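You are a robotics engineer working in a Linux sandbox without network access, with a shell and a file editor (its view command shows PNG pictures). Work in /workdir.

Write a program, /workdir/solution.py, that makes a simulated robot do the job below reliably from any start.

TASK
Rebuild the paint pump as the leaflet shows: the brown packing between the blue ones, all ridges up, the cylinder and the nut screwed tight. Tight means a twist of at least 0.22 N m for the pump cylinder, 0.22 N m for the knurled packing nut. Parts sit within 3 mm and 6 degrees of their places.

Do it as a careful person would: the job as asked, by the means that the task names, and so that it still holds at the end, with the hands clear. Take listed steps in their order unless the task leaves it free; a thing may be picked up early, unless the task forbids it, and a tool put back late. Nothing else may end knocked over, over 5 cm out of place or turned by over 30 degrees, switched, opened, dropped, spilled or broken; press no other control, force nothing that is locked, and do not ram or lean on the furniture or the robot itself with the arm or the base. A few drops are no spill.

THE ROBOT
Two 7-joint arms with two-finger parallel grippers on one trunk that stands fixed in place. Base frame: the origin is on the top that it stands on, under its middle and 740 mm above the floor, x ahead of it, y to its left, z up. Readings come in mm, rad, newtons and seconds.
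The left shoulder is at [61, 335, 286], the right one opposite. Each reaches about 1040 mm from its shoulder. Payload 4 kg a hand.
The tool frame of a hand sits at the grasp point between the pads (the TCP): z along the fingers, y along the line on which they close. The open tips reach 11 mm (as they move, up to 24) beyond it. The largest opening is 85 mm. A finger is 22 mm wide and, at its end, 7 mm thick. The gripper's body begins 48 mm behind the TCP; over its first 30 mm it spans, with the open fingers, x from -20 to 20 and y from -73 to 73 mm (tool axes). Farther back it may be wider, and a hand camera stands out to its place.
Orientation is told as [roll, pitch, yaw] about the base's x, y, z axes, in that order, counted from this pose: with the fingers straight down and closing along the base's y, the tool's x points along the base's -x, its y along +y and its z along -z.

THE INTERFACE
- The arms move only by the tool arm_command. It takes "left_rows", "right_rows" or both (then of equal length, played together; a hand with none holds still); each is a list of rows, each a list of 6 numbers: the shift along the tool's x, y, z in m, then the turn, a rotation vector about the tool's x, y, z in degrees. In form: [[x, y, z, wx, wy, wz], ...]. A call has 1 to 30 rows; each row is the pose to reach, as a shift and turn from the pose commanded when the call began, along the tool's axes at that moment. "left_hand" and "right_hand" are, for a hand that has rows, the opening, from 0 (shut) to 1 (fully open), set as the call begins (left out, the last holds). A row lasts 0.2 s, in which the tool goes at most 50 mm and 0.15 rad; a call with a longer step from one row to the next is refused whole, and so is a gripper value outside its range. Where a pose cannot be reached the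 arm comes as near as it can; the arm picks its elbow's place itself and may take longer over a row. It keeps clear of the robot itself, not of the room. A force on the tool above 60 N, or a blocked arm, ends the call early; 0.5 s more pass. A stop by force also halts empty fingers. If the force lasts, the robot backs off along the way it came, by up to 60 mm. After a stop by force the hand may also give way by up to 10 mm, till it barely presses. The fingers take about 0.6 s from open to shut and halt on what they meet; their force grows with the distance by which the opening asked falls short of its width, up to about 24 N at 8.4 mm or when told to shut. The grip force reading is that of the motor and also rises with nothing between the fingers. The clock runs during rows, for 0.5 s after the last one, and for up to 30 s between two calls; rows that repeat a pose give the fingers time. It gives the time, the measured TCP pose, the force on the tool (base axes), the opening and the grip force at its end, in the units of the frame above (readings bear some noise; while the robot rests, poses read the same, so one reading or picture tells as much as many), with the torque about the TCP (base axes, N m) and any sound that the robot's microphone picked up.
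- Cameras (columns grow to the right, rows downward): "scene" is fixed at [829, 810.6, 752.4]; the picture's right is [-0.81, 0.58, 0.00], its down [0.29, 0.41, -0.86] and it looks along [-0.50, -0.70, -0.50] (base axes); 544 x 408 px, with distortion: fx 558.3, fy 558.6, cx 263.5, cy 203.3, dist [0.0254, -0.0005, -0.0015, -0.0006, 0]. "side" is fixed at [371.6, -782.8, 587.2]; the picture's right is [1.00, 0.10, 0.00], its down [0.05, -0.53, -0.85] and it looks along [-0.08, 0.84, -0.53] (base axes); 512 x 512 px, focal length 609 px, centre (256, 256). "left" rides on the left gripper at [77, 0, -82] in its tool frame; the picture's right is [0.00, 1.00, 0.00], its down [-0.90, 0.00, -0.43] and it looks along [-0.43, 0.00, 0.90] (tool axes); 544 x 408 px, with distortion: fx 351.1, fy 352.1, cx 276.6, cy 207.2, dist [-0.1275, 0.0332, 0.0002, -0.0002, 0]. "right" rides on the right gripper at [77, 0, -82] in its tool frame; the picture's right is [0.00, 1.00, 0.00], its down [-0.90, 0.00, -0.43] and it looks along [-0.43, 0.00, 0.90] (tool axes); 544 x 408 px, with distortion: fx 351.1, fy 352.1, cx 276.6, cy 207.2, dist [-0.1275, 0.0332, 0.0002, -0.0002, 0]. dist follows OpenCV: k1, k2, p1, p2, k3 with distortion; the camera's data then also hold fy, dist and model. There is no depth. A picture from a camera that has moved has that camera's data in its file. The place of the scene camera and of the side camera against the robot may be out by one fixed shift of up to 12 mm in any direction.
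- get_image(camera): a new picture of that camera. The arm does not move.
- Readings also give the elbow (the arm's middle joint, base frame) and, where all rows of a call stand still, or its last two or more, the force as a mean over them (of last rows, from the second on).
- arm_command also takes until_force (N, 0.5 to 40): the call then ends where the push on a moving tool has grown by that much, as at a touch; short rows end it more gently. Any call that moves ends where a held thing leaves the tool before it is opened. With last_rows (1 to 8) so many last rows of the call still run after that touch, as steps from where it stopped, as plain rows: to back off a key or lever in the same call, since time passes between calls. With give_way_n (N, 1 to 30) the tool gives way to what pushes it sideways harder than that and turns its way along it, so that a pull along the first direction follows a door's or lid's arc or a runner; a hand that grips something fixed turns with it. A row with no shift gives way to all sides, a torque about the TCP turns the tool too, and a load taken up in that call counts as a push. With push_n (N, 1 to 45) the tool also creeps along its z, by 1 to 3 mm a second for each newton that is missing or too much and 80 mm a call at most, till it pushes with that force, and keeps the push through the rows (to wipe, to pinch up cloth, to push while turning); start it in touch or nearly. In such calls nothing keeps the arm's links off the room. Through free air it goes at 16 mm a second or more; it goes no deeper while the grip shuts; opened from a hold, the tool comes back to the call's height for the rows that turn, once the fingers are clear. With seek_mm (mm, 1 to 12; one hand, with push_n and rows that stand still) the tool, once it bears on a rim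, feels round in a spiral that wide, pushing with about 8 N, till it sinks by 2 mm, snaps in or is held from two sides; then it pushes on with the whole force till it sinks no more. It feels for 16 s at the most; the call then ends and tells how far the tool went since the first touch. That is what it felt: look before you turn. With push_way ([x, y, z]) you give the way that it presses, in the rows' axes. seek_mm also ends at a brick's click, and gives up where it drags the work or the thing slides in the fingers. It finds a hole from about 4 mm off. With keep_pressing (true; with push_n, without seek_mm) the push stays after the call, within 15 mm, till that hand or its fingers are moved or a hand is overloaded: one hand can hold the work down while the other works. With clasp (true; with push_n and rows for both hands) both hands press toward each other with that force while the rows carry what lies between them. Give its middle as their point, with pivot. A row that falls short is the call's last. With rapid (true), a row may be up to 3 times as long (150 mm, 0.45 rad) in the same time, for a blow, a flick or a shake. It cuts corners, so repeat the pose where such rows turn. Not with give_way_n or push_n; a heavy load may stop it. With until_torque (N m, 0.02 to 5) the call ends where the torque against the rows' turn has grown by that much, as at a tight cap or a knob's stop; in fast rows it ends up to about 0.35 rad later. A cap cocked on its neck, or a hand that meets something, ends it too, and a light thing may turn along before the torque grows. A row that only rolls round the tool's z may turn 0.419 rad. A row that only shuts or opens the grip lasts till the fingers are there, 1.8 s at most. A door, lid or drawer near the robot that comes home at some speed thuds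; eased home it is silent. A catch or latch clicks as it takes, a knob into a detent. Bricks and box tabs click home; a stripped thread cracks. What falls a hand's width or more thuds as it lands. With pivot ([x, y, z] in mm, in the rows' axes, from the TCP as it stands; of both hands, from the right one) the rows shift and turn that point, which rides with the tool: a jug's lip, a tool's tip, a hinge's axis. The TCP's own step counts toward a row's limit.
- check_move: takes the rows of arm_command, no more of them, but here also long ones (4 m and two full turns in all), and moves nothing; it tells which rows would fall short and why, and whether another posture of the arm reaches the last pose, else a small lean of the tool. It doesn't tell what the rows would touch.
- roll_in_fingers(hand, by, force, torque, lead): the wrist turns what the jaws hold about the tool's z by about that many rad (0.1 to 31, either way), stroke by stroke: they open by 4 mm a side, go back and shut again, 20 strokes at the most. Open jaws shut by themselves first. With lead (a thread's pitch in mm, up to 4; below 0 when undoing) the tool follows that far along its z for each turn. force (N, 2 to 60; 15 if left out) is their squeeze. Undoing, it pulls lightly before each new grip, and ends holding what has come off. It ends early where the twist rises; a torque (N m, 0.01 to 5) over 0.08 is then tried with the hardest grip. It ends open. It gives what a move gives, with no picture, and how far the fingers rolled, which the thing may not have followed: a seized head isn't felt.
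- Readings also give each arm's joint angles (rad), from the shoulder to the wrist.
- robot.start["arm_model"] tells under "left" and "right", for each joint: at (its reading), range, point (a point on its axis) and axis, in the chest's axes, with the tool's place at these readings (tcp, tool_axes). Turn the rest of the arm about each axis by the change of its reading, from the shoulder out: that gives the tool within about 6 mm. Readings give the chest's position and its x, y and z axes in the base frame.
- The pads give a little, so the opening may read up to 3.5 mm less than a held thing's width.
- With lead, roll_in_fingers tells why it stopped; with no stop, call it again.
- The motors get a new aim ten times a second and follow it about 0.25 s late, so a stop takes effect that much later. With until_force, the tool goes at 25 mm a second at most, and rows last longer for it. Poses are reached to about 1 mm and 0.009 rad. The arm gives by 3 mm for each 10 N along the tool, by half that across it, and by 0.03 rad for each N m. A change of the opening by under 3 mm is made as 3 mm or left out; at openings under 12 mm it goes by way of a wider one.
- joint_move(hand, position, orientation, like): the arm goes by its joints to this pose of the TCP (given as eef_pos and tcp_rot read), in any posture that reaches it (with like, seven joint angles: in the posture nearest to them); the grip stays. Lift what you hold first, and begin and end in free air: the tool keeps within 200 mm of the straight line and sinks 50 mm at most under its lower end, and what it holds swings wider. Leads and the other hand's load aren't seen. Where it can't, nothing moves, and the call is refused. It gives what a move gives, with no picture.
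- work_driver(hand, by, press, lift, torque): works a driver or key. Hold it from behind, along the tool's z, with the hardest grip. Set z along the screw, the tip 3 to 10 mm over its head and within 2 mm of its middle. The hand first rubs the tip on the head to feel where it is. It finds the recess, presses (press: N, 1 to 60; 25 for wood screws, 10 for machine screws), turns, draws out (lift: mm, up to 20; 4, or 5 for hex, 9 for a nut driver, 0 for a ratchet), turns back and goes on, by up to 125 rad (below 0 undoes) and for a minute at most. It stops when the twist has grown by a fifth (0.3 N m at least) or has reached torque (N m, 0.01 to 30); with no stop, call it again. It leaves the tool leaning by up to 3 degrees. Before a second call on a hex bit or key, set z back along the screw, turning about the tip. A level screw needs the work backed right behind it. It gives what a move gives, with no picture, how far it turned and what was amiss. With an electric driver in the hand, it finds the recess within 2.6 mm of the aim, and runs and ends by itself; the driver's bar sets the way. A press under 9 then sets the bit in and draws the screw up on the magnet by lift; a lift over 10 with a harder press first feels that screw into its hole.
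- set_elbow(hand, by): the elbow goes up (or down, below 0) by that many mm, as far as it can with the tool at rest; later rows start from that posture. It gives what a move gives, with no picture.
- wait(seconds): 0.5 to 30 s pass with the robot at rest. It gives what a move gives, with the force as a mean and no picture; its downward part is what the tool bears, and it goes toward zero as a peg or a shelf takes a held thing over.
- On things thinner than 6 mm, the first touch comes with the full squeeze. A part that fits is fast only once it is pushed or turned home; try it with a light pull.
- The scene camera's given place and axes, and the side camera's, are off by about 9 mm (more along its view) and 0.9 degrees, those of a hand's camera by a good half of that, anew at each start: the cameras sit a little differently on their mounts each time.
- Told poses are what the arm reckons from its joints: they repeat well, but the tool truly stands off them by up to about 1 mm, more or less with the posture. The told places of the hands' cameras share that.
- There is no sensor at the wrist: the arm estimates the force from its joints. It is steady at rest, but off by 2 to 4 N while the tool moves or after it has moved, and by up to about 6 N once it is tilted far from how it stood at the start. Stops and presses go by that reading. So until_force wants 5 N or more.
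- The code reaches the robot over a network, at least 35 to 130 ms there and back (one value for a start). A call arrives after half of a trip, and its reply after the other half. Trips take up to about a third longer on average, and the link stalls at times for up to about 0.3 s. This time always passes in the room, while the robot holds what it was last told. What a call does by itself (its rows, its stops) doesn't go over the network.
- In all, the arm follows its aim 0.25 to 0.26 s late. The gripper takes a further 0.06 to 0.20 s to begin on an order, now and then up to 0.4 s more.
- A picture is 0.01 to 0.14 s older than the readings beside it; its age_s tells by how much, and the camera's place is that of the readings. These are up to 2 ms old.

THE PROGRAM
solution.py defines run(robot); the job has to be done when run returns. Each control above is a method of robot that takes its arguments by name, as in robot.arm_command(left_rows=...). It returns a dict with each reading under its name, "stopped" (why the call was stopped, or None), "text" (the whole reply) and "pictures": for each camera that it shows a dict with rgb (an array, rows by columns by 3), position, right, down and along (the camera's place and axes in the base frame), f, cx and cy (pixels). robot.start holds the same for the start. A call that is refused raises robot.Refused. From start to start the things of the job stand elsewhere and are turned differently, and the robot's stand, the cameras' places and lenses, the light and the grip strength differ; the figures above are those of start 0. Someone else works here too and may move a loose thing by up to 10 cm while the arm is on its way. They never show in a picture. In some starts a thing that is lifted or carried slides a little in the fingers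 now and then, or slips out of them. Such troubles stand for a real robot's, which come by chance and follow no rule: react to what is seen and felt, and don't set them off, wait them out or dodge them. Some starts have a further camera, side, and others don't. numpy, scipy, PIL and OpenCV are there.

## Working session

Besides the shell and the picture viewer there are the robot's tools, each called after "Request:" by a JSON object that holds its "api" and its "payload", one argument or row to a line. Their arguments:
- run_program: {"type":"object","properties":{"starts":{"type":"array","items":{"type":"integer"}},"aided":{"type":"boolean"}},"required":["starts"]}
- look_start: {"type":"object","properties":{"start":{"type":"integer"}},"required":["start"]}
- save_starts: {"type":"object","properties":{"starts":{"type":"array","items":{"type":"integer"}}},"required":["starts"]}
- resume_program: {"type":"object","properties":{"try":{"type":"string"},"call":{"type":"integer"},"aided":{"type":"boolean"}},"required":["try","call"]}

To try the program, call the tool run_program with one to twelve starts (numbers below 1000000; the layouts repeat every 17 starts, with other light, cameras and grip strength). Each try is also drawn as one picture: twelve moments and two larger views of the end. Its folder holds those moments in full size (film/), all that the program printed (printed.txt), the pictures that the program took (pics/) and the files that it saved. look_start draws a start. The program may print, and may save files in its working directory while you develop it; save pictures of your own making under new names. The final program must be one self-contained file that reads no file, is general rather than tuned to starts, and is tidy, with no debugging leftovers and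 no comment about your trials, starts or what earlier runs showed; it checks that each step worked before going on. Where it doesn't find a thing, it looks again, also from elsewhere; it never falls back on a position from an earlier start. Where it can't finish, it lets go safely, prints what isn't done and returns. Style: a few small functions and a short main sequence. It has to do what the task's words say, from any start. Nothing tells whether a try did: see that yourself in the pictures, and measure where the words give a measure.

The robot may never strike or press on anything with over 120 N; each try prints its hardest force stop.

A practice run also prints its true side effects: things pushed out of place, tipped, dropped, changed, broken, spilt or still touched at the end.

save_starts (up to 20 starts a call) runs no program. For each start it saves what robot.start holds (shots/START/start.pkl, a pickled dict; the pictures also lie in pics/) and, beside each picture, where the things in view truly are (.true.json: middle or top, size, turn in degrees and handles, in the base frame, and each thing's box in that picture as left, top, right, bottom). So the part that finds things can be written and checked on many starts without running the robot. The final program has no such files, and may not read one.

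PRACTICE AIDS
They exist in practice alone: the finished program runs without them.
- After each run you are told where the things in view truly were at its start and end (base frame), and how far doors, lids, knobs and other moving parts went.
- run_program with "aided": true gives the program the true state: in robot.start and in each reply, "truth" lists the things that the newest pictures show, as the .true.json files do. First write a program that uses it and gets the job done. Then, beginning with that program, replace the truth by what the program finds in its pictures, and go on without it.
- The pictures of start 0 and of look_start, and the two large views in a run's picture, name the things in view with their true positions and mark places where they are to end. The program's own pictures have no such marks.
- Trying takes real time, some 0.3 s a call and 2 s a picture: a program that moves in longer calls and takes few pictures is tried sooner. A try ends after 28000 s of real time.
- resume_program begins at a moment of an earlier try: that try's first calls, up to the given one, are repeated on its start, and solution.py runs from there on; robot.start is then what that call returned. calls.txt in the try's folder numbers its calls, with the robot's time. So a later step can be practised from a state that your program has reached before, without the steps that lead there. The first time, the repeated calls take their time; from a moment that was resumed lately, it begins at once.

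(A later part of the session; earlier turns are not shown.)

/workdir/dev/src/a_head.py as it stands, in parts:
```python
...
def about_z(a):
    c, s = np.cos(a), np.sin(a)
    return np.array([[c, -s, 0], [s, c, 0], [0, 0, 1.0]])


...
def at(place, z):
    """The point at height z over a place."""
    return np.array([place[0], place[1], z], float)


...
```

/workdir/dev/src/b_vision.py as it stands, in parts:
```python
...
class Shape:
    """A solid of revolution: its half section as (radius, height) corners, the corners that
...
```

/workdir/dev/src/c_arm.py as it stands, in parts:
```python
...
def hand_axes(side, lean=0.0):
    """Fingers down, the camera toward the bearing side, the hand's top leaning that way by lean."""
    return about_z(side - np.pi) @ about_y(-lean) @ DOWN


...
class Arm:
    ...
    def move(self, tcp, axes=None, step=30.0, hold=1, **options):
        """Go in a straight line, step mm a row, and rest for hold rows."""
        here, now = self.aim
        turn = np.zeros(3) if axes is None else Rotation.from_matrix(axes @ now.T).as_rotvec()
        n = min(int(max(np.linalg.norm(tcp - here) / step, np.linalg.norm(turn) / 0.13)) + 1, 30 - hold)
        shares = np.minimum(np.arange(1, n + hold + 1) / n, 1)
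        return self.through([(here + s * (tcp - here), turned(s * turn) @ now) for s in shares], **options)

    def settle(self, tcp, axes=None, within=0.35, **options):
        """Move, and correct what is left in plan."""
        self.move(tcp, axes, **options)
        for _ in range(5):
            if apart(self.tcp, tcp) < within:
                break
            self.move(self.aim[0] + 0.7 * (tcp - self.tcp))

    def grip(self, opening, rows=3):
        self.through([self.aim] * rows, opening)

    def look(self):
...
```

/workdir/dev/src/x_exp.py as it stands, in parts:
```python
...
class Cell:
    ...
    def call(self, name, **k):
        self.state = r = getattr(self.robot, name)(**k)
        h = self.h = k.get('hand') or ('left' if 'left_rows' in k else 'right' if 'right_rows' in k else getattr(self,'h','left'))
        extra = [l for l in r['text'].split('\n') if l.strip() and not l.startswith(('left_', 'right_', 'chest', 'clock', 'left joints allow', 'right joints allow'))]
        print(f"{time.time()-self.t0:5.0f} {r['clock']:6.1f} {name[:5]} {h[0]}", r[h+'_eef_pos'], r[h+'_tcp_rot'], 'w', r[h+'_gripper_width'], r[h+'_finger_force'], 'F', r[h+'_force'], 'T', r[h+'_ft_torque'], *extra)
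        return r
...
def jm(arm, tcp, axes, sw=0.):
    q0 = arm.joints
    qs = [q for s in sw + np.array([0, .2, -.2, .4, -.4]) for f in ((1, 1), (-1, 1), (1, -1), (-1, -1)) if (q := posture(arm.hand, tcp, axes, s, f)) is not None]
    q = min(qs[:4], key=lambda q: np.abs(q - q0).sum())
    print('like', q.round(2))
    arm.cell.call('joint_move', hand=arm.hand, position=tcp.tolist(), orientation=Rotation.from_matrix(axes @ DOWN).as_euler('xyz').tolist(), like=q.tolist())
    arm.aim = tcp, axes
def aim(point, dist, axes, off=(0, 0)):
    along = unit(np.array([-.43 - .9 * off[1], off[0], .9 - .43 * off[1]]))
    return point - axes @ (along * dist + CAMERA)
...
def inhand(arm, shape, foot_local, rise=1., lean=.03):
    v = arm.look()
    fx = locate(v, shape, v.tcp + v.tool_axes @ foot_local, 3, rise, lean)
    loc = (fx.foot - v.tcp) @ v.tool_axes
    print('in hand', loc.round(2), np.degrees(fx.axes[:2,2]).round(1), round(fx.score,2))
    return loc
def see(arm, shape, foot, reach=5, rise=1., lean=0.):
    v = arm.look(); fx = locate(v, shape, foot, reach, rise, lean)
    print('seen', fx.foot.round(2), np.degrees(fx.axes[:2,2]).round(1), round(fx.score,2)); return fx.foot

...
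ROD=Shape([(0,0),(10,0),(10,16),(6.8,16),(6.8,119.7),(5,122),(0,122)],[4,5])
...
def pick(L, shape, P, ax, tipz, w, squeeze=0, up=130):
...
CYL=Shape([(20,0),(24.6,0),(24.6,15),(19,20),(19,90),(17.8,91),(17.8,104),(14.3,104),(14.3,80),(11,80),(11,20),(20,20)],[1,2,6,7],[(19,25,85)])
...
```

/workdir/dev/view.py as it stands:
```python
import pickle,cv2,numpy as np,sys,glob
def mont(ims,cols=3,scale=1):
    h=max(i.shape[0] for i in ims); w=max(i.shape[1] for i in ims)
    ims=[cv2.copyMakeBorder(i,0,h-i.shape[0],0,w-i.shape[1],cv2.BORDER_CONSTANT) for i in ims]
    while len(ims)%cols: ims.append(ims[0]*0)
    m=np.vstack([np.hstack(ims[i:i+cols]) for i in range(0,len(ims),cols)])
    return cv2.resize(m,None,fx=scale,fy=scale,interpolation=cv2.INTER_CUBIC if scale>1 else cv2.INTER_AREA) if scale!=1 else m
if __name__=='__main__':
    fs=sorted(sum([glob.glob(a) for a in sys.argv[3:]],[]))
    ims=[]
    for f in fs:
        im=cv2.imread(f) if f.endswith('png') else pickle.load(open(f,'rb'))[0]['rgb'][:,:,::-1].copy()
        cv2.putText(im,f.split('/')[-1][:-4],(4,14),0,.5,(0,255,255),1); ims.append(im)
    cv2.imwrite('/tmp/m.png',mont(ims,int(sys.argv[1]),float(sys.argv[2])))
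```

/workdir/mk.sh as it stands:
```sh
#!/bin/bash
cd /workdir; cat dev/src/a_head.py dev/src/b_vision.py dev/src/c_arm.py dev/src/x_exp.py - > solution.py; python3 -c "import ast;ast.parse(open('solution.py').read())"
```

```bash
cd /workdir && sed -i "s/'T', r\[h+'_ft_torque'\], \*extra)/'T', r[h+'_ft_torque'], 'q', np.round(r[h+'_joint angles'],2).tolist(), *[e[:110] for e in extra])/" dev/src/x_exp.py && tail -n 1 runs/014_start0/calls.txt && ./mk.sh <<'E'
def run(robot):
    c=Cell(robot); L,R=c.arms['left'],c.arms['right']
    L.mount=np.r_[2.91,-1.04,6.44,np.radians([-.1,-.21,-.23])]
    H=np.array([115.7,-69.6,0])
    L.move(at(H,200)); jm(L,at(H,200),hand_axes(0.),-.2)
    L.move(at(H,130),opening=48)
    for k in range(2):
        L.grip(0,1)
        for j in range(8):
            L.move(L.aim[0],about_z(-.2)@L.aim[1],hold=3)
        L.grip(48,1)
        L.move(at(H,130),hand_axes(0.))
    L.move(at(H,200)); see(L,CYL,at(H,42),rise=3)
E
```

```text
231 306.4 s get_image
```

Request:
{"api": "resume_program", "payload": {
  "try": "014_start0",
  "call": 230
}}

```text
start 0: the program ran to its end; ended at 351 s after 27 calls; force stops 0; side effects: none; picture: runs/015_start0/film.png
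truly, at the start (base frame, mm): valve seat middle [306.0, -144.0, 22.0], turned 80.0 degrees; valve ball middle [294.0, -213.0, 26.0], turned 80.0 degrees; ball guide middle [282.0, -282.0, 21.0], turned 80.0 degrees; black seal middle [235.0, -157.0, 21.0], turned 80.0 degrees; piston rod middle [217.0, -245.0, 70.0], turned 80.0 degrees; green gland middle [302.0, 171.0, 22.0], turned 87.0 degrees; blue packing middle [224.0, 45.0, 21.0], turned 87.0 degrees; brown packing middle [298.0, 106.0, 21.0], turned 87.0 degrees; blue packing middle [228.0, 110.0, 21.0], turned 87.0 degrees; brass gland middle [232.0, 174.0, 23.0], turned 87.0 degrees; pump cylinder middle [-21.0, -145.0, 52.0], turned 69.0 degrees; knurled packing nut middle [48.0, 109.0, 13.0], turned 65.0 degrees; packing board middle [263.0, 108.0, 11.0], turned 87.0 degrees; valve parts board middle [260.0, -207.0, 15.0], turned 80.0 degrees
truly, at the end (base frame, mm): black seal middle [115.0, -70.0, 40.0], turned 80.0 degrees; piston rod middle [217.0, -245.0, 70.0], turned 80.0 degrees; green gland middle [302.0, 171.0, 22.0], turned 87.0 degrees; blue packing middle [224.0, 45.0, 21.0], turned 87.0 degrees; brown packing middle [298.0, 106.0, 21.0], turned 87.0 degrees; blue packing middle [228.0, 110.0, 21.0], turned 87.0 degrees; brass gland middle [232.0, 174.0, 23.0], turned 87.0 degrees; pump cylinder middle [115.0, -70.0, 94.0], turned -116.0 degrees; knurled packing nut middle [48.0, 109.0, 13.0], turned 65.0 degrees; valve parts board middle [259.0, -207.0, 15.0], turned 80.0 degrees; packing board middle [263.0, 108.0, 11.0], turned 87.0 degrees; leaflet middle [-181.0, 3.0, 133.0], turned 92.0 degrees
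.89, -0.56]
   47  326.2 arm_c l [115.4, -69.5, 129.7] [-0.002, -0.002, 1.546] w 38.4 23.3 F [-0.7, 0.5, 0.3] T [-0.12, 0.05, 0.36] q [0.86, 0.62, -0.84, 1.89, 0.58, 0.9, -0.4]
   49  327.2 arm_c l [115.4, -69.6, 129.7] [-0.002, -0.002, 1.538] w 47.9 0.0 F [-0.3, 1.0, -0.3] T [-0.07, 0.06, 0.27] q [0.86, 0.62, -0.85, 1.89, 0.59, 0.9, -0.39]
   55  330.6 arm_c l [115.8, -69.1, 130.0] [0.0, -0.002, -3.142] w 47.9 0.1 F [0.8, -0.7, -0.2] T [0.08, 0.17, 0.25] q [1.13, 0.49, -0.41, 1.91, 0.26, 0.8, -1.68]
   60  332.3 arm_c l [115.8, -69.3, 129.9] [0.0, -0.003, -3.142] w 38.1 23.6 F [0.7, -0.8, -0.2] T [0.05, 0.19, 0.27] q [1.13, 0.49, -0.41, 1.9, 0.26, 0.8, -1.68]
   65  333.9 arm_c l [115.7, -69.4, 129.8] [0.0, -0.002, 2.944] w 38.1 23.6 F [0.6, 2.3, 0.9] T [-0.23, 0.39, 0.32] q [1.08, 0.51, -0.48, 1.9, 0.31, 0.81, -1.53]
   70  335.5 arm_c l [115.7, -69.4, 129.8] [0.0, -0.002, 2.742] w 38.1 23.6 F [1.3, 0.3, -0.6] T [0.1, 0.46, 0.3] q [1.05, 0.52, -0.53, 1.9, 0.35, 0.82, -1.37]
   75  337.1 arm_c l [115.6, -69.4, 129.7] [0.0, -0.001, 2.543] w 38.1 23.8 F [0.5, -0.3, -0.2] T [0.13, 0.23, 0.35] q [1.02, 0.53, -0.58, 1.9, 0.39, 0.83, -1.2]
   81  338.7 arm_c l [115.8, -69.7, 129.7] [0.0, 0.0, 2.349] w 38.4 23.6 F [-0.7, -0.1, 0.0] T [-0.17, 0.1, 0.34] q [0.99, 0.54, -0.63, 1.9, 0.42, 0.84, -1.04]
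   85  340.3 arm_c l [115.7, -69.8, 129.8] [-0.002, 0.0, 2.145] w 38.8 24.0 F [0.5, 0.5, -0.1] T [-0.02, 0.28, 0.39] q [0.96, 0.56, -0.68, 1.9, 0.46, 0.85, -0.88]
   90  341.9 arm_c l [115.4, -69.6, 130.0] [-0.003, 0.0, 1.941] w 38.1 23.3 F [0.2, 0.5, 0.3] T [0.0, 0.17, 0.13] q [0.92, 0.58, -0.75, 1.89, 0.52, 0.87, -0.73]
   95  343.5 arm_c l [115.4, -69.9, 129.9] [-0.003, 0.0, 1.746] w 38.8 23.8 F [-1.1, 0.0, 1.0] T [-0.02, 0.06, 0.42] q [0.89, 0.6, -0.8, 1.89, 0.55, 0.88, -0.57]
   99  345.1 arm_c l [115.4, -69.6, 130.1] [0.0, -0.005, 1.543] w 38.8 23.8 F [-0.8, -0.3, 1.0] T [0.12, 0.12, 0.13] q [0.86, 0.62, -0.85, 1.89, 0.59, 0.91, -0.4]
  100  346.1 arm_c l [115.4, -69.6, 130.1] [0.0, 0.0, 1.543] w 48.5 0.0 F [-1.4, -0.8, 0.4] T [0.15, 0.11, 0.2] q [0.85, 0.62, -0.85, 1.89, 0.59, 0.9, -0.4]
  104  349.5 arm_c l [115.9, -69.2, 130.1] [0.0, 0.0, 3.14] w 48.5 0.0 F [0.0, 0.3, 0.6] T [0.01, 0.11, 0.35] q [1.13, 0.49, -0.41, 1.91, 0.27, 0.8, -1.69]
  106  350.9 arm_c l [115.4, -69.3, 200.1] [0.002, -0.002, 3.14] w 48.5 0.1 F [1.0, 1.1, -0.6] T [0.17, 0.25, 0.24] q [1.09, 0.38, -0.45, 1.8, 0.19, 1.0, -1.62]
      picture 1 left
seen [115.27 -69.2   40.73] [-0.  0.] 0.75
```

```bash
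cd /workdir && cat runs/015_start0/printed.txt | grep -v picture | cut -c1-250 | head -16; tail -n 3 runs/015_start0/calls.txt; ./mk.sh <<'E'
def run(robot):
    c=Cell(robot); L,R=c.arms['left'],c.arms['right']
    H=np.array([115.7,-69.6,0])
    L.move(at(H,130),hand_axes(0.),opening=48)
    for tq in (.3,.5):
        r=c.call('roll_in_fingers',hand='left',by=1.0,force=30,lead=2,torque=tq); print(r['text'].split('chest axes')[1])
        L.aim=L.tcp,L.axes
        L.move(at(H,130),hand_axes(0.),opening=48)
    L.move(at(H,200)); L.look()
E
```

```text
    1  307.8 arm_c l [116.3, -69.2, 200.9] [0.005, 0.001, -2.143] w 48.5 0.2 F [0.3, 0.5, -0.2] T [0.03, 0.22, 0.12] q [1.77, 0.35, 0.45, 1.82, -0.17, 1.0, -2.25]
like [ 1.06  0.37 -0.5   1.81  0.21  1.01 -1.64]
    5  310.9 joint l [115.7, -69.5, 199.8] [-0.003, 0.002, -3.138] w 48.5 0.2 F [-0.2, 1.2, 0.4] T [-0.2, 0.14, 0.12] q [1.09, 0.39, -0.46, 1.8, 0.2, 1.01, -1.63]
    7  312.3 arm_c l [115.7, -69.1, 130.0] [-0.003, 0.0, -3.138] w 48.5 0.0 F [0.0, -0.2, 1.1] T [0.07, -0.05, 0.05] q [1.13, 0.49, -0.41, 1.9, 0.27, 0.8, -1.7]
    9  313.5 arm_c l [115.7, -69.6, 130.3] [-0.002, 0.0, 3.136] w 38.4 24.0 F [0.6, 0.1, 0.0] T [-0.09, 0.05, 0.12] q [1.13, 0.49, -0.42, 1.9, 0.27, 0.8, -1.69]
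   14  315.1 arm_c l [115.5, -69.4, 130.2] [-0.002, 0.0, 2.941] w 38.4 23.9 F [0.0, 1.9, 0.5] T [-0.13, 0.21, 0.27] q [1.1, 0.5, -0.47, 1.9, 0.3, 0.81, -1.53]
   19  316.7 arm_c l [115.5, -69.4, 130.1] [-0.002, 0.002, 2.742] w 38.4 23.9 F [1.3, 0.4, 0.5] T [0.24, 0.35, 0.09] q [1.06, 0.51, -0.52, 1.9, 0.34, 0.82, -1.36]
   23  318.3 arm_c l [115.4, -69.4, 130.0] [-0.002, 0.002, 2.541] w 38.4 23.7 F [-0.7, 0.0, 0.9] T [0.07, 0.01, -0.02] q [1.03, 0.52, -0.57, 1.9, 0.38, 0.82, -1.2]
   27  319.9 arm_c l [115.4, -69.3, 130.0] [-0.002, 0.003, 2.346] w 38.4 23.7 F [0.4, 0.2, 1.4] T [0.02, -0.05, 0.23] q [0.98, 0.55, -0.64, 1.9, 0.44, 0.84, -1.06]
   33  321.5 arm_c l [115.5, -69.5, 129.9] [-0.002, -0.003, 2.145] w 38.4 23.5 F [0.0, 0.9, 0.2] T [-0.15, 0.01, 0.25] q [0.95, 0.56, -0.7, 1.89, 0.47, 0.86, -0.89]
   37  323.1 arm_c l [115.4, -69.5, 129.8] [-0.002, -0.003, 1.939] w 38.4 24.1 F [-0.6, -0.1, 0.6] T [0.32, -0.04, 0.06] q [0.92, 0.58, -0.75, 1.89, 0.51, 0.87, -0.72]
   42  324.6 arm_c l [115.4, -69.5, 129.8] [-0.001, -0.003, 1.747] w 38.4 23.6 F [-1.4, -0.7, 1.0] T [0.07, -0.08, 0.35] q [0.89, 0.6, -0.8, 1.89, 0.55, 0.89, -0.56]
   47  326.2 arm_c l [115.4, -69.5, 129.7] [-0.002, -0.002, 1.546] w 38.4 23.3 F [-0.7, 0.5, 0.3] T [-0.12, 0.05, 0.36] q [0.86, 0.62, -0.84, 1.89, 0.58, 0.9, -0.4]
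   49  327.2 arm_c l [115.4, -69.6, 129.7] [-0.002, -0.002, 1.538] w 47.9 0.0 F [-0.3, 1.0, -0.3] T [-0.07, 0.06, 0.27] q [0.86, 0.62, -0.85, 1.89, 0.59, 0.9, -0.39]
   55  330.6 arm_c l [115.8, -69.1, 130.0] [0.0, -0.002, -3.142] w 47.9 0.1 F [0.8, -0.7, -0.2] T [0.08, 0.17, 0.25] q [1.13, 0.49, -0.41, 1.91, 0.26, 0.8, -1.68]
   60  332.3 arm_c l [115.8, -69.3, 129.9] [0.0, -0.003, -3.142] w 38.1 23.6 F [0.7, -0.8, -0.2] T [0.05, 0.19, 0.27] q [1.13, 0.49, -0.41, 1.9, 0.26, 0.8, -1.68]
255 349.5 s arm_command
256 350.9 s arm_command
257 350.9 s get_image
```

Request:
{"api": "resume_program", "payload": {
  "try": "015_start0",
  "call": 255
}}

```text
start 0: the program ran to its end; ended at 375 s after 7 calls; force stops 0; side effects: none; picture: runs/016_start0/film.png
truly, at the start (base frame, mm): valve seat middle [306.0, -144.0, 22.0], turned 80.0 degrees; valve ball middle [294.0, -213.0, 26.0], turned 80.0 degrees; ball guide middle [282.0, -282.0, 21.0], turned 80.0 degrees; black seal middle [235.0, -157.0, 21.0], turned 80.0 degrees; piston rod middle [217.0, -245.0, 70.0], turned 80.0 degrees; green gland middle [302.0, 171.0, 22.0], turned 87.0 degrees; blue packing middle [224.0, 45.0, 21.0], turned 87.0 degrees; brown packing middle [298.0, 106.0, 21.0], turned 87.0 degrees; blue packing middle [228.0, 110.0, 21.0], turned 87.0 degrees; brass gland middle [232.0, 174.0, 23.0], turned 87.0 degrees; pump cylinder middle [-21.0, -145.0, 52.0], turned 69.0 degrees; knurled packing nut middle [48.0, 109.0, 13.0], turned 65.0 degrees; packing board middle [263.0, 108.0, 11.0], turned 87.0 degrees; valve parts board middle [260.0, -207.0, 15.0], turned 80.0 degrees
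truly, at the end (base frame, mm): black seal middle [115.0, -70.0, 40.0], turned 80.0 degrees; piston rod middle [217.0, -245.0, 70.0], turned 80.0 degrees; green gland middle [302.0, 171.0, 22.0], turned 87.0 degrees; blue packing middle [224.0, 45.0, 21.0], turned 87.0 degrees; brown packing middle [298.0, 106.0, 21.0], turned 87.0 degrees; blue packing middle [228.0, 110.0, 21.0], turned 87.0 degrees; brass gland middle [232.0, 174.0, 23.0], turned 87.0 degrees; pump cylinder middle [115.0, -70.0, 94.0], turned -117.0 degrees; knurled packing nut middle [48.0, 109.0, 13.0], turned 65.0 degrees; valve parts board middle [259.0, -207.0, 15.0], turned 80.0 degrees; packing board middle [263.0, 108.0, 11.0], turned 87.0 degrees; leaflet middle [-181.0, 3.0, 133.0], turned 92.0 degrees
    1  350.4 arm_c l [115.9, -69.6, 130.0] [0.0, -0.002, 3.14] w 48.5 0.1 F [-0.2, 0.0, 0.9] T [0.05, 0.06, 0.36] q [1.13, 0.49, -0.42, 1.91, 0.27, 0.8, -1.69]
   21  363.0 roll_ l [116.5, -69.9, 130.0] [0.003, -0.003, 2.936] w 59.7 0.0 F [0.9, 1.1, 0.8] T [0.01, 0.24, 0.14] q [1.09, 0.5, -0.46, 1.9, 0.3, 0.8, -1.51] fingers rolled: 0.017 strokes: 2 stopped: the twist at the wrist rose to the torque asked for
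: [[1.0, 0.0, 0.0], [0.0, 1.0, 0.0], [0.0, 0.0, 1.0]]
fingers rolled: 0.017
strokes: 2
stopped: the twist at the wrist rose to the torque asked for
   23  364.2 arm_c l [115.4, -69.6, 130.1] [-0.002, -0.002, 3.14] w 48.5 0.0 F [0.1, 1.2, 0.3] T [-0.05, 0.33, 0.12] q [1.14, 0.49, -0.4, 1.9, 0.26, 0.8, -1.68]
   35  371.2 roll_ l [116.2, -68.8, 130.2] [0.0, 0.003, 2.14] w 58.8 0.1 F [-0.9, 0.8, 0.2] T [0.17, -0.05, 0.43] q [1.04, 0.52, -0.54, 1.91, 0.36, 0.81, -0.78] fingers rolled: 0.995 strokes: 1
: [[1.0, 0.0, 0.0], [0.0, 1.0, 0.0], [0.0, 0.0, 1.0]]
fingers rolled: 0.995
strokes: 1
   38  373.6 arm_c l [115.6, -69.7, 130.2] [0.0, 0.0, 3.14] w 47.6 0.0 F [0.6, -0.1, -0.4] T [-0.05, 0.22, 0.04] q [1.24, 0.47, -0.26, 1.91, 0.17, 0.78, -1.59]
   39  375.0 arm_c l [115.4, -69.5, 200.7] [0.0, 0.0, 3.14] w 47.6 0.1 F [-1.2, 0.6, -0.7] T [-0.11, 0.12, 0.15] q [1.22, 0.36, -0.28, 1.8, 0.12, 1.0, -1.55]
      picture 1 left
```

```bash
cd /workdir && tail -n 1 runs/016_start0/calls.txt; sed -i 's/^CYL=.*/CYL=Shape([(20,0),(24.6,0),(24.6,15),(19.5,20.5),(19.6,84),(17.9,86),(17.9,104),(15.3,104),(14.5,103),(14.5,80),(11,78),(11,20),(20,20)],[2,3,4,6])/' dev/src/x_exp.py; ./mk.sh <<'E'
def run(robot):
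    c=Cell(robot); L,R=c.arms['left'],c.arms['right']
    L.mount=np.r_[2.91,-1.04,6.44,np.radians([-.1,-.21,-.23])]
    H=np.array([115.6,-69.5,0]); ax=hand_axes(-.4)
    L.move(at(H,230),ax); see(L,CYL,at(H,42),rise=0)
    L.move(aim(at(H,146),130,ax,(0,-.4))); see(L,CYL,at(H,42),rise=0)
    L.move(at(H,230),ax)
    loc=pick(L,ROD,np.array([217.9,-244.3,9]),ax,104,14,up=290)
    loc=inhand(L,ROD,loc,0,.02)
    L.move(at(H,290),step=45); L.look()
    L.settle(at(H,149)-ax@loc); L.look()
    L.move(at(H,120)-ax@loc,step=4,until_force=6); L.look()
    L.move(at(H,55)-ax@loc,step=4,until_force=6); L.look()
    L.grip(24,3); L.look()
    L.move(at(H,260)); L.look()
    L.move(aim(at(H,146),190,ax,(0,-.4))); L.look()
E
```

```text
262 375.1 s get_image
```

Request:
{"api": "resume_program", "payload": {
  "try": "016_start0",
  "call": 261
}}

```text
start 0: the program ran to its end; ended at 407 s after 30 calls; force stops 0; side effects: none; picture: runs/017_start0/film.png
truly, at the start (base frame, mm): valve seat middle [306.0, -144.0, 22.0], turned 80.0 degrees; valve ball middle [294.0, -213.0, 26.0], turned 80.0 degrees; ball guide middle [282.0, -282.0, 21.0], turned 80.0 degrees; black seal middle [235.0, -157.0, 21.0], turned 80.0 degrees; piston rod middle [217.0, -245.0, 70.0], turned 80.0 degrees; green gland middle [302.0, 171.0, 22.0], turned 87.0 degrees; blue packing middle [224.0, 45.0, 21.0], turned 87.0 degrees; brown packing middle [298.0, 106.0, 21.0], turned 87.0 degrees; blue packing middle [228.0, 110.0, 21.0], turned 87.0 degrees; brass gland middle [232.0, 174.0, 23.0], turned 87.0 degrees; pump cylinder middle [-21.0, -145.0, 52.0], turned 69.0 degrees; knurled packing nut middle [48.0, 109.0, 13.0], turned 65.0 degrees; packing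 board middle [263.0, 108.0, 11.0], turned 87.0 degrees; valve parts board middle [260.0, -207.0, 15.0], turned 80.0 degrees
truly, at the end (base frame, mm): black seal middle [115.0, -70.0, 40.0], turned 80.0 degrees; piston rod middle [114.0, -70.0, 133.0], turned 81.0 degrees; green gland middle [302.0, 171.0, 22.0], turned 87.0 degrees; blue packing middle [224.0, 45.0, 21.0], turned 87.0 degrees; brown packing middle [298.0, 106.0, 21.0], turned 87.0 degrees; blue packing middle [228.0, 110.0, 21.0], turned 87.0 degrees; brass gland middle [232.0, 174.0, 23.0], turned 87.0 degrees; pump cylinder middle [115.0, -70.0, 94.0], turned -117.0 degrees; knurled packing nut middle [48.0, 109.0, 13.0], turned 65.0 degrees; leaflet middle [-181.0, 3.0, 133.0], turned 92.0 degrees; packing board middle [263.0, 108.0, 11.0], turned 87.0 degrees; valve parts board middle [259.0, -207.0, 15.0], turned 80.0 degrees
 0.23] q [1.17, 0.81, -0.29, 1.09, 0.22, 1.28, -1.04]
      picture 3 left
seen [ 218.02 -244.34    9.  ] [-0.  0.] 0.59
   15  386.9 arm_c l [218.3, -243.4, 126.7] [-0.005, -0.002, 2.745] w 25.7 0.1 F [1.2, -0.2, 1.2] T [0.12, 0.4, 0.16] q [1.17, 0.86, -0.28, 1.17, 0.23, 1.16, -1.05]
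   17  387.9 arm_c l [218.4, -244.5, 127.8] [-0.003, -0.002, 2.745] w 25.7 0.0 F [0.6, 0.0, -0.7] T [0.02, 0.25, 0.18] q [1.17, 0.86, -0.28, 1.16, 0.23, 1.16, -1.05]
   19  389.5 arm_c l [218.4, -244.6, 128.0] [-0.003, -0.002, 2.745] w 13.6 23.7 F [0.2, 0.4, 0.1] T [-0.06, 0.2, 0.17] q [1.17, 0.86, -0.28, 1.16, 0.23, 1.16, -1.05]
      picture 4 left
[ -0.20906047   0.26466758 119.00039728]
   22  391.2 arm_c l [217.9, -244.2, 139.9] [-0.003, -0.002, 2.745] w 13.6 23.8 F [0.4, 0.5, -0.8] T [0.1, 0.09, 0.1] q [1.17, 0.84, -0.28, 1.14, 0.22, 1.19, -1.05]
   26  392.9 arm_c l [218.5, -244.1, 288.6] [-0.005, -0.002, 2.745] w 13.6 23.6 F [-0.2, 0.3, -1.6] T [-0.15, 0.27, 0.11] q [1.18, 0.76, -0.31, 0.82, 0.21, 1.59, -1.01]
      picture 5 left
in hand [ -1.66  -0.87 119.02] [ 0.2 -0.7] 0.54
   29  394.9 arm_c l [115.2, -69.7, 289.5] [-0.003, -0.002, 2.745] w 13.6 23.8 F [0.4, 0.0, -1.6] T [0.13, 0.09, 0.09] q [1.14, 0.28, -0.38, 1.61, 0.11, 1.28, -1.14]
      picture 6 left
   31  396.0 arm_c l [116.9, -70.8, 267.6] [-0.003, -0.002, 2.745] w 13.6 23.9 F [-0.2, 0.1, -0.2] T [-0.06, 0.23, 0.08] q [1.14, 0.3, -0.38, 1.66, 0.12, 1.21, -1.15]
      picture 7 left
   37  398.5 arm_c l [116.8, -71.5, 238.3] [-0.005, -0.002, 2.745] w 13.6 23.8 F [1.2, 0.8, -2.0] T [-0.1, 0.35, 0.21] q [1.15, 0.33, -0.37, 1.72, 0.13, 1.12, -1.16]
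      picture 8 left
   45  402.1 arm_c l [116.6, -71.6, 191.5] [-0.003, -0.002, 2.745] w 13.6 23.6 F [-0.1, -0.1, 0.3] T [0.16, 0.19, 0.23] q [1.16, 0.39, -0.36, 1.8, 0.16, 0.98, -1.19] stopped in row 15 (left hand): the force on the tool changed by as much as was asked; the commanded pose now l
      picture 9 left
   49  403.6 arm_c l [116.6, -71.5, 191.5] [-0.003, -0.002, 2.745] w 24.0 0.0 F [-0.5, -1.0, 0.5] T [0.17, 0.08, 0.12] q [1.16, 0.39, -0.36, 1.81, 0.16, 0.98, -1.19]
      picture 10 left
   51  405.1 arm_c l [115.4, -69.1, 260.4] [-0.003, 0.0, 2.745] w 24.0 0.0 F [-1.2, -0.8, -0.2] T [0.08, -0.18, 0.24] q [1.14, 0.3, -0.38, 1.68, 0.12, 1.18, -1.15]
      picture 11 left
   55  406.6 arm_c l [55.6, -43.0, 253.9] [-0.003, 0.0, 2.745] w 24.0 0.2 F [1.3, 1.5, -0.5] T [-0.02, 0.39, 0.28] q [1.24, 0.24, -0.42, 1.78, 0.11, 1.14, -1.3]
      picture 12 left
```

```bash
cd /workdir && tail -n 2 runs/017_start0/calls.txt; cat runs/017_start0/printed.txt | grep -v picture | cut -c1-200 | head -20;  python3 dev/view.py 4 0.9 'runs/017_start0/p*pkl'
```

```text
290 406.6 s arm_command
291 406.7 s get_image
    1  376.6 arm_c l [115.3, -69.2, 229.3] [0.0, 0.0, 2.745] w 47.6 0.2 F [-0.9, 1.5, 1.2] T [-0.14, -0.05, 0.25] q [1.15, 0.33, -0.38, 1.75, 0.14, 1.09, -1.17]
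seen [115.44 -69.13  42.  ] [-0.  0.] 0.75
    4  378.2 arm_c l [52.4, -42.4, 193.2] [0.0, 0.002, 2.747] w 47.6 0.0 F [0.7, -0.2, -0.2] T [0.25, 0.3, 0.23] q [1.27, 0.32, -0.4, 1.91, 0.15, 0.94, -1.35]
seen [115.76 -69.19  42.  ] [ 0. -0.] 0.73
    6  379.7 arm_c l [115.6, -69.6, 229.5] [0.0, 0.0, 2.747] w 47.6 0.2 F [-0.4, 1.6, -0.5] T [-0.11, 0.17, 0.12] q [1.15, 0.33, -0.38, 1.75, 0.14, 1.09, -1.17]
    8  381.1 arm_c l [115.4, -69.7, 289.7] [0.0, 0.0, 2.747] w 47.6 0.0 F [-0.4, -0.6, -0.1] T [0.06, 0.08, 0.04] q [1.14, 0.27, -0.39, 1.62, 0.11, 1.27, -1.14]
    9  382.9 arm_c l [218.6, -244.0, 288.2] [-0.002, 0.0, 2.747] w 25.7 0.0 F [-1.6, 0.6, 0.7] T [-0.06, -0.02, 0.2] q [1.18, 0.75, -0.3, 0.83, 0.21, 1.58, -1.01]
   11  384.5 arm_c l [218.6, -243.8, 179.0] [-0.003, -0.002, 2.745] w 25.7 0.1 F [-0.7, 0.7, 1.7] T [-0.12, 0.11, 0.23] q [1.17, 0.81, -0.29, 1.09, 0.22, 1.28, -1.04]
seen [ 218.02 -244.34    9.  ] [-0.  0.] 0.59
   15  386.9 arm_c l [218.3, -243.4, 126.7] [-0.005, -0.002, 2.745] w 25.7 0.1 F [1.2, -0.2, 1.2] T [0.12, 0.4, 0.16] q [1.17, 0.86, -0.28, 1.17, 0.23, 1.16, -1.05]
   17  387.9 arm_c l [218.4, -244.5, 127.8] [-0.003, -0.002, 2.745] w 25.7 0.0 F [0.6, 0.0, -0.7] T [0.02, 0.25, 0.18] q [1.17, 0.86, -0.28, 1.16, 0.23, 1.16, -1.05]
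   19  389.5 arm_c l [218.4, -244.6, 128.0] [-0.003, -0.002, 2.745] w 13.6 23.7 F [0.2, 0.4, 0.1] T [-0.06, 0.2, 0.17] q [1.17, 0.86, -0.28, 1.16, 0.23, 1.16, -1.05]
[ -0.20906047   0.26466758 119.00039728]
   22  391.2 arm_c l [217.9, -244.2, 139.9] [-0.003, -0.002, 2.745] w 13.6 23.8 F [0.4, 0.5, -0.8] T [0.1, 0.09, 0.1] q [1.17, 0.84, -0.28, 1.14, 0.22, 1.19, -1.05]
   26  392.9 arm_c l [218.5, -244.1, 288.6] [-0.005, -0.002, 2.745] w 13.6 23.6 F [-0.2, 0.3, -1.6] T [-0.15, 0.27, 0.11] q [1.18, 0.76, -0.31, 0.82, 0.21, 1.59, -1.01]
in hand [ -1.66  -0.87 119.02] [ 0.2 -0.7] 0.54
   29  394.9 arm_c l [115.2, -69.7, 289.5] [-0.003, -0.002, 2.745] w 13.6 23.8 F [0.4, 0.0, -1.6] T [0.13, 0.09, 0.09] q [1.14, 0.28, -0.38, 1.61, 0.11, 1.28, -1.14]
   31  396.0 arm_c l [116.9, -70.8, 267.6] [-0.003, -0.002, 2.745] w 13.6 23.9 F [-0.2, 0.1, -0.2] T [-0.06, 0.23, 0.08] q [1.14, 0.3, -0.38, 1.66, 0.12, 1.21, -1.15]
   37  398.5 arm_c l [116.8, -71.5, 238.3] [-0.005, -0.002, 2.745] w 13.6 23.8 F [1.2, 0.8, -2.0] T [-0.1, 0.35, 0.21] q [1.15, 0.33, -0.37, 1.72, 0.13, 1.12, -1.16]
   45  402.1 arm_c l [116.6, -71.6, 191.5] [-0.003, -0.002, 2.745] w 13.6 23.6 F [-0.1, -0.1, 0.3] T [0.16, 0.19, 0.23] q [1.16, 0.39, -0.36, 1.8, 0.16, 0.98, -1.19] stopped in row 15 (left hand): the
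```

View /tmp/m.png

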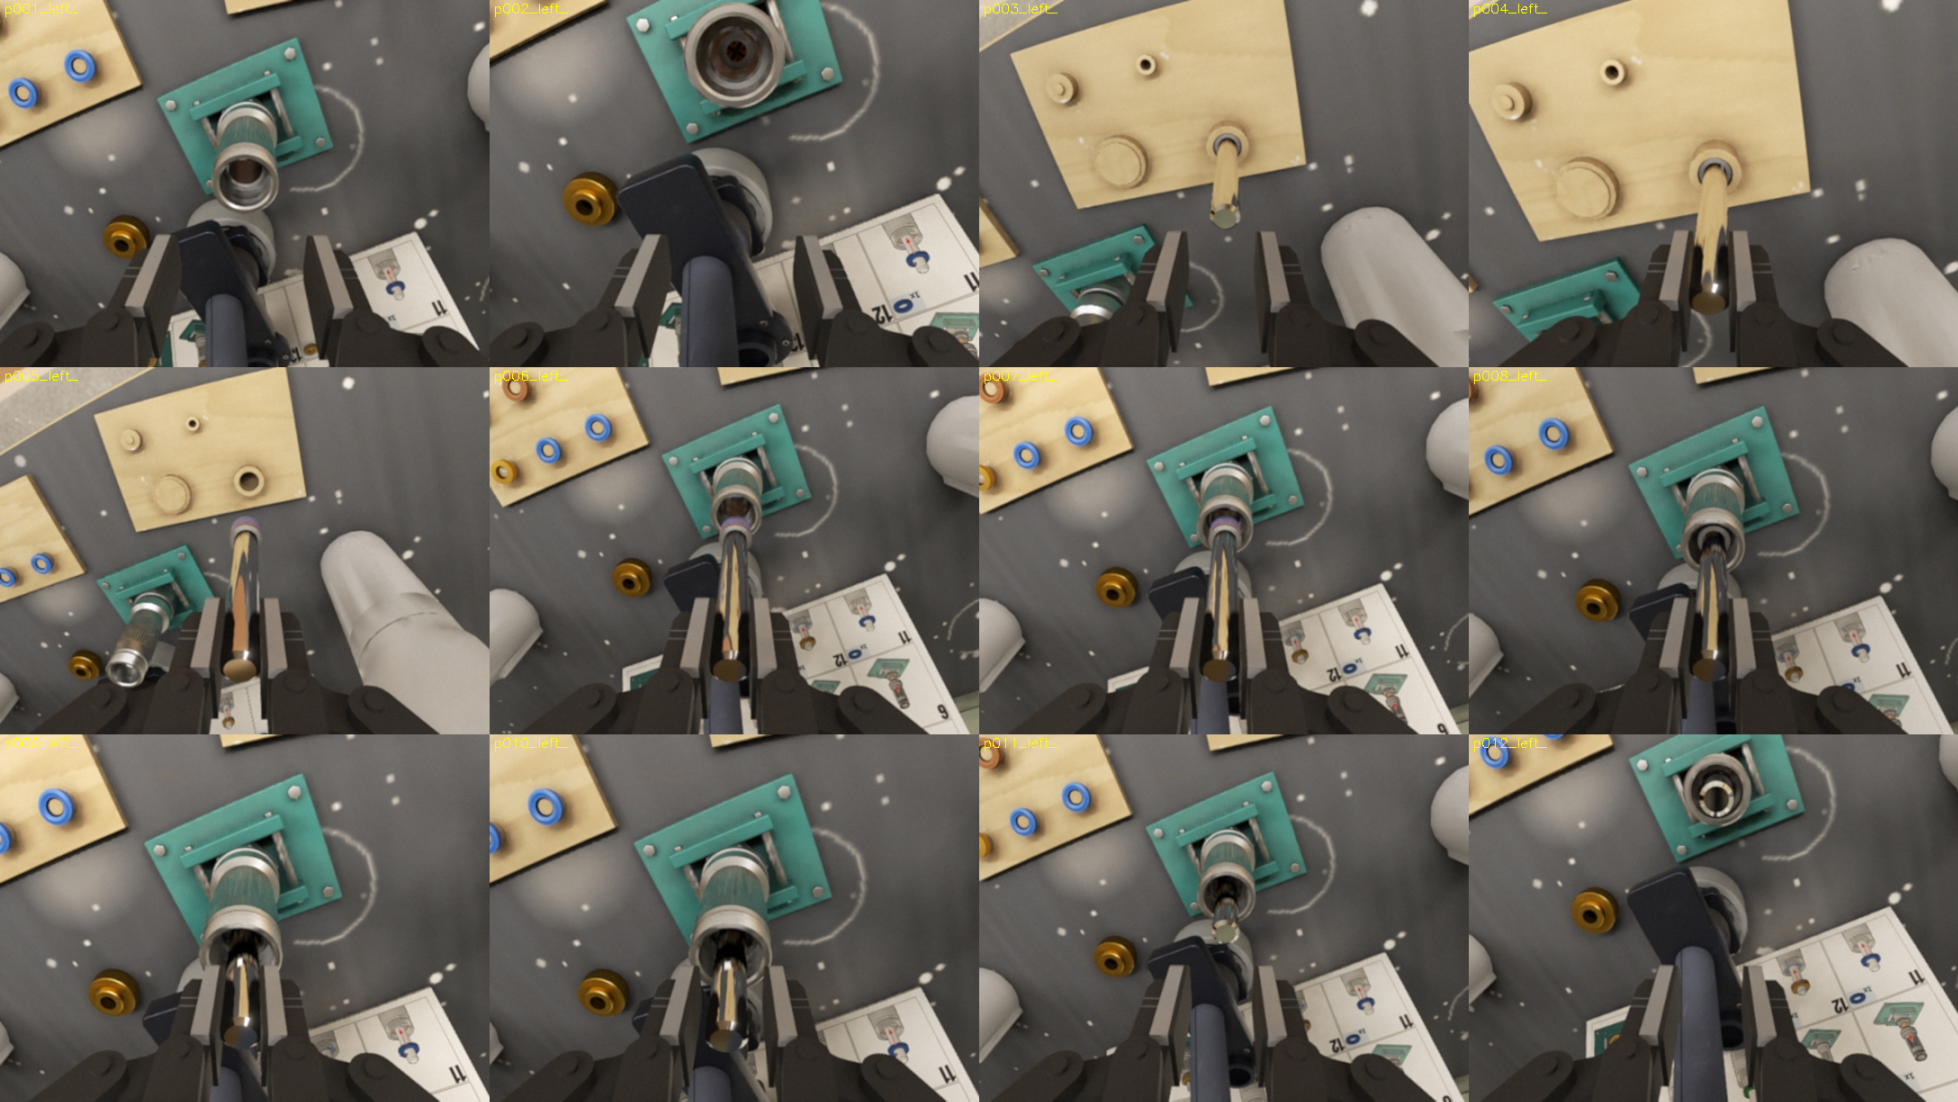

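```bash
cd /workdir && cat >> dev/src/x_exp.py <<'E'
def ring(h): return Shape([(7.4,0),(13.87,0),(13.87,h),(7.4,h)],[1,2,3])
GREEN,PACK,BRASS=ring(4),ring(3.6),ring(7)
RODTOP=Shape([(0,0),(6.8,0),(6.8,7.7),(5,10),(0,10)],[2,3])
E
./mk.sh <<'E'
def thread(L,c,shape,P,tipz,rel,H,ax):
    loc=pick(L,shape,np.array(P),ax,tipz,28,up=130)
    L.move(at(L.aim[0],260))
    loc=inhand(L,shape,loc,0,0)
    L.move(at(H,260),step=45)
    T=see(L,RODTOP,at(H,184),rise=0)
    L.settle(at(T,197)-ax@loc); L.look()
    L.move(at(T,186)-ax@loc,step=2,until_force=6)
    L.move(at(H,160)-ax@loc,step=5,until_force=8)
    L.move(at(H,rel)-ax@loc,step=2,until_force=6); L.look()
    L.grip(36,3); L.look()
    L.move(at(H,260)); L.look()
def run(robot):
    c=Cell(robot); L,R=c.arms['left'],c.arms['right']
    L.mount=np.r_[2.91,-1.04,6.44,np.radians([-.1,-.21,-.23])]
    H=np.array([115.6,-69.3,0]); ax=hand_axes(-.4)
    see(L,RODTOP,at(H,184),rise=0)
    L.move(at(H,260),ax)
    thread(L,c,GREEN,[302,171,19.],20.5,140,H,ax)
    thread(L,c,PACK,[224,45,19.],17,140,H,ax)
    thread(L,c,PACK,[298,106,19.],15,175,H,ax)
E
```

```text
(no output)
```

Request:
{"api": "resume_program", "payload": {
  "try": "017_start0",
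  "call": 290
}}

```text
start 0: the program ran to its end; ended at 498 s after 80 calls; force stops 0; side effects: none; picture: runs/018_start0/film.png
truly, at the start (base frame, mm): valve seat middle [306.0, -144.0, 22.0], turned 80.0 degrees; valve ball middle [294.0, -213.0, 26.0], turned 80.0 degrees; ball guide middle [282.0, -282.0, 21.0], turned 80.0 degrees; black seal middle [235.0, -157.0, 21.0], turned 80.0 degrees; piston rod middle [217.0, -245.0, 70.0], turned 80.0 degrees; green gland middle [302.0, 171.0, 22.0], turned 87.0 degrees; blue packing middle [224.0, 45.0, 21.0], turned 87.0 degrees; brown packing middle [298.0, 106.0, 21.0], turned 87.0 degrees; blue packing middle [228.0, 110.0, 21.0], turned 87.0 degrees; brass gland middle [232.0, 174.0, 23.0], turned 87.0 degrees; pump cylinder middle [-21.0, -145.0, 52.0], turned 69.0 degrees; knurled packing nut middle [48.0, 109.0, 13.0], turned 65.0 degrees; packing board middle [263.0, 108.0, 11.0], turned 87.0 degrees; valve parts board middle [260.0, -207.0, 15.0], turned 80.0 degrees
truly, at the end (base frame, mm): black seal middle [115.0, -70.0, 40.0], turned 80.0 degrees; piston rod middle [115.0, -70.0, 133.0], turned 81.0 degrees; brown packing middle [115.0, -70.0, 136.0], turned 80.0 degrees; blue packing middle [228.0, 110.0, 21.0], turned 87.0 degrees; brass gland middle [232.0, 174.0, 23.0], turned 87.0 degrees; pump cylinder middle [115.0, -70.0, 94.0], turned -117.0 degrees; knurled packing nut middle [48.0, 109.0, 13.0], turned 65.0 degrees; valve parts board middle [259.0, -207.0, 15.0], turned 80.0 degrees; packing board middle [263.0, 108.0, 11.0], turned 87.0 degrees; leaflet middle [-181.0, 3.0, 133.0], turned 92.0 degrees
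003, 0.003, 2.737] w 40.0 0.0 F [0.6, 0.4, 0.1] T [0.11, 0.18, 0.16] q [0.68, 0.56, -0.1, 2.25, 0.18, 0.34, -0.52]
  151  477.4 arm_c l [298.0, 106.7, 38.4] [-0.003, 0.003, 2.737] w 27.2 24.2 F [0.4, 0.6, 0.2] T [0.08, 0.14, 0.16] q [0.68, 0.56, -0.1, 2.25, 0.18, 0.34, -0.52]
      picture 19 left
[-0.34363802  0.42097016 19.39787677]
  156  479.1 arm_c l [297.9, 106.1, 50.7] [-0.003, 0.005, 2.737] w 27.2 23.2 F [2.0, 0.1, -1.2] T [0.04, 0.56, 0.13] q [0.67, 0.52, -0.12, 2.24, 0.17, 0.39, -0.52]
  159  480.5 arm_c l [297.5, 105.7, 130.8] [-0.003, 0.003, 2.737] w 27.2 23.8 F [-0.2, -0.5, -1.8] T [0.15, 0.23, 0.09] q [0.61, 0.32, -0.18, 2.15, 0.1, 0.67, -0.46]
  162  482.3 arm_c l [297.7, 106.0, 260.0] [-0.003, 0.003, 2.737] w 27.2 24.0 F [0.4, -0.6, 0.2] T [0.13, 0.23, 0.21] q [0.57, 0.11, -0.21, 1.91, 0.03, 1.12, -0.38]
      picture 20 left
in hand [-1.29 -0.3  19.39] [ 0. -0.] 0.65
  168  484.4 arm_c l [115.3, -69.5, 260.0] [0.0, 0.003, 2.738] w 27.2 23.3 F [0.9, 0.5, -0.8] T [0.01, 0.44, 0.14] q [1.1, 0.3, -0.44, 1.68, 0.14, 1.18, -1.17]
      picture 21 left
seen [115.35 -69.74 184.  ] [0. 0.] 0.46
  173  485.8 arm_c l [116.6, -70.9, 216.5] [0.0, 0.003, 2.738] w 27.2 23.5 F [0.3, 1.1, 0.4] T [-0.22, 0.14, 0.26] q [1.11, 0.36, -0.43, 1.77, 0.17, 1.05, -1.2]
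  174  486.8 arm_c l [116.6, -70.9, 216.8] [0.0, 0.003, 2.738] w 27.2 23.9 F [0.5, 1.0, 0.6] T [-0.22, 0.18, 0.25] q [1.11, 0.36, -0.43, 1.77, 0.17, 1.05, -1.2]
  176  487.8 arm_c l [116.3, -70.6, 216.2] [0.0, 0.003, 2.738] w 27.2 23.7 F [-0.1, 0.8, 0.5] T [-0.03, 0.22, 0.31] q [1.11, 0.36, -0.43, 1.77, 0.17, 1.05, -1.2]
      picture 22 left
  183  490.0 arm_c l [116.3, -70.3, 205.6] [0.0, 0.003, 2.738] w 27.2 23.8 F [0.1, -0.6, 0.2] T [0.28, 0.17, 0.04] q [1.12, 0.37, -0.42, 1.79, 0.18, 1.02, -1.2]
  191  492.0 arm_c l [116.7, -70.3, 179.3] [0.0, 0.003, 2.738] w 27.2 24.6 F [-1.4, -1.0, 1.3] T [0.25, 0.01, 0.32] q [1.13, 0.41, -0.41, 1.83, 0.2, 0.94, -1.22]
  199  494.4 arm_c l [116.8, -69.9, 194.3] [0.0, 0.003, 2.738] w 27.2 23.7 F [0.0, -0.2, 0.6] T [0.15, 0.37, 0.25] q [1.12, 0.39, -0.42, 1.81, 0.19, 0.98, -1.21]
      picture 23 left
  203  495.9 arm_c l [116.8, -69.8, 194.2] [0.0, 0.003, 2.738] w 36.0 0.1 F [0.2, -0.2, 0.6] T [0.14, 0.39, 0.23] q [1.12, 0.39, -0.42, 1.81, 0.19, 0.98, -1.21]
      picture 24 left
  207  497.4 arm_c l [115.6, -69.7, 260.1] [0.0, 0.003, 2.738] w 36.0 0.1 F [-1.3, 0.4, -0.6] T [-0.04, -0.02, 0.33] q [1.1, 0.3, -0.44, 1.68, 0.14, 1.18, -1.17]
      picture 25 left
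```

```bash
cd /workdir && tail -n 1 runs/018_start0/calls.txt; cat runs/018_start0/printed.txt | grep -E 'seen|hand|^\[' | cut -c1-220 ;  python3 dev/view.py 5 0.72 'runs/018_start0/p*pkl'
```

```text
370 497.5 s get_image
seen [115.25 -69.67 184.  ] [ 0. -0.] 0.78
seen [300.9  171.58  19.  ] [ 0. -0.] 0.88
[ 0.06097687  0.40977644 25.69883599]
in hand [-0.37 -0.25 25.7 ] [ 0. -0.] 0.59
seen [115.18 -69.64 184.  ] [ 0. -0.] 0.48
   66  437.4 arm_c l [116.1, -69.6, 169.8] [-0.003, -0.002, 2.737] w 27.2 23.4 F [0.6, 1.6, 1.8] T [-0.19, 0.27, -0.07] q [1.16, 0.42, -0.36, 1.85, 0.18, 0.92, -1.2] stopped in row 11 (left hand): the force on the tool c
seen [224.25  45.66  19.  ] [ 0. -0.] 0.91
[-0.43161741 -0.28169419 21.39827969]
in hand [-1.24 -0.23 21.4 ] [0. 0.] 0.61
seen [115.05 -69.53 184.  ] [ 0. -0.] 0.5
  126  463.4 arm_c l [116.7, -70.4, 169.9] [0.002, 0.003, 2.747] w 27.2 24.2 F [-0.1, 0.4, 0.3] T [-0.29, 0.16, 0.19] q [1.15, 0.42, -0.38, 1.85, 0.2, 0.91, -1.23] stopped in row 9 (left hand): the force on the tool chan
seen [297.59 106.48  19.  ] [ 0. -0.] 0.8
[-0.34363802  0.42097016 19.39787677]
in hand [-1.29 -0.3  19.39] [ 0. -0.] 0.65
seen [115.35 -69.74 184.  ] [0. 0.] 0.46
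```

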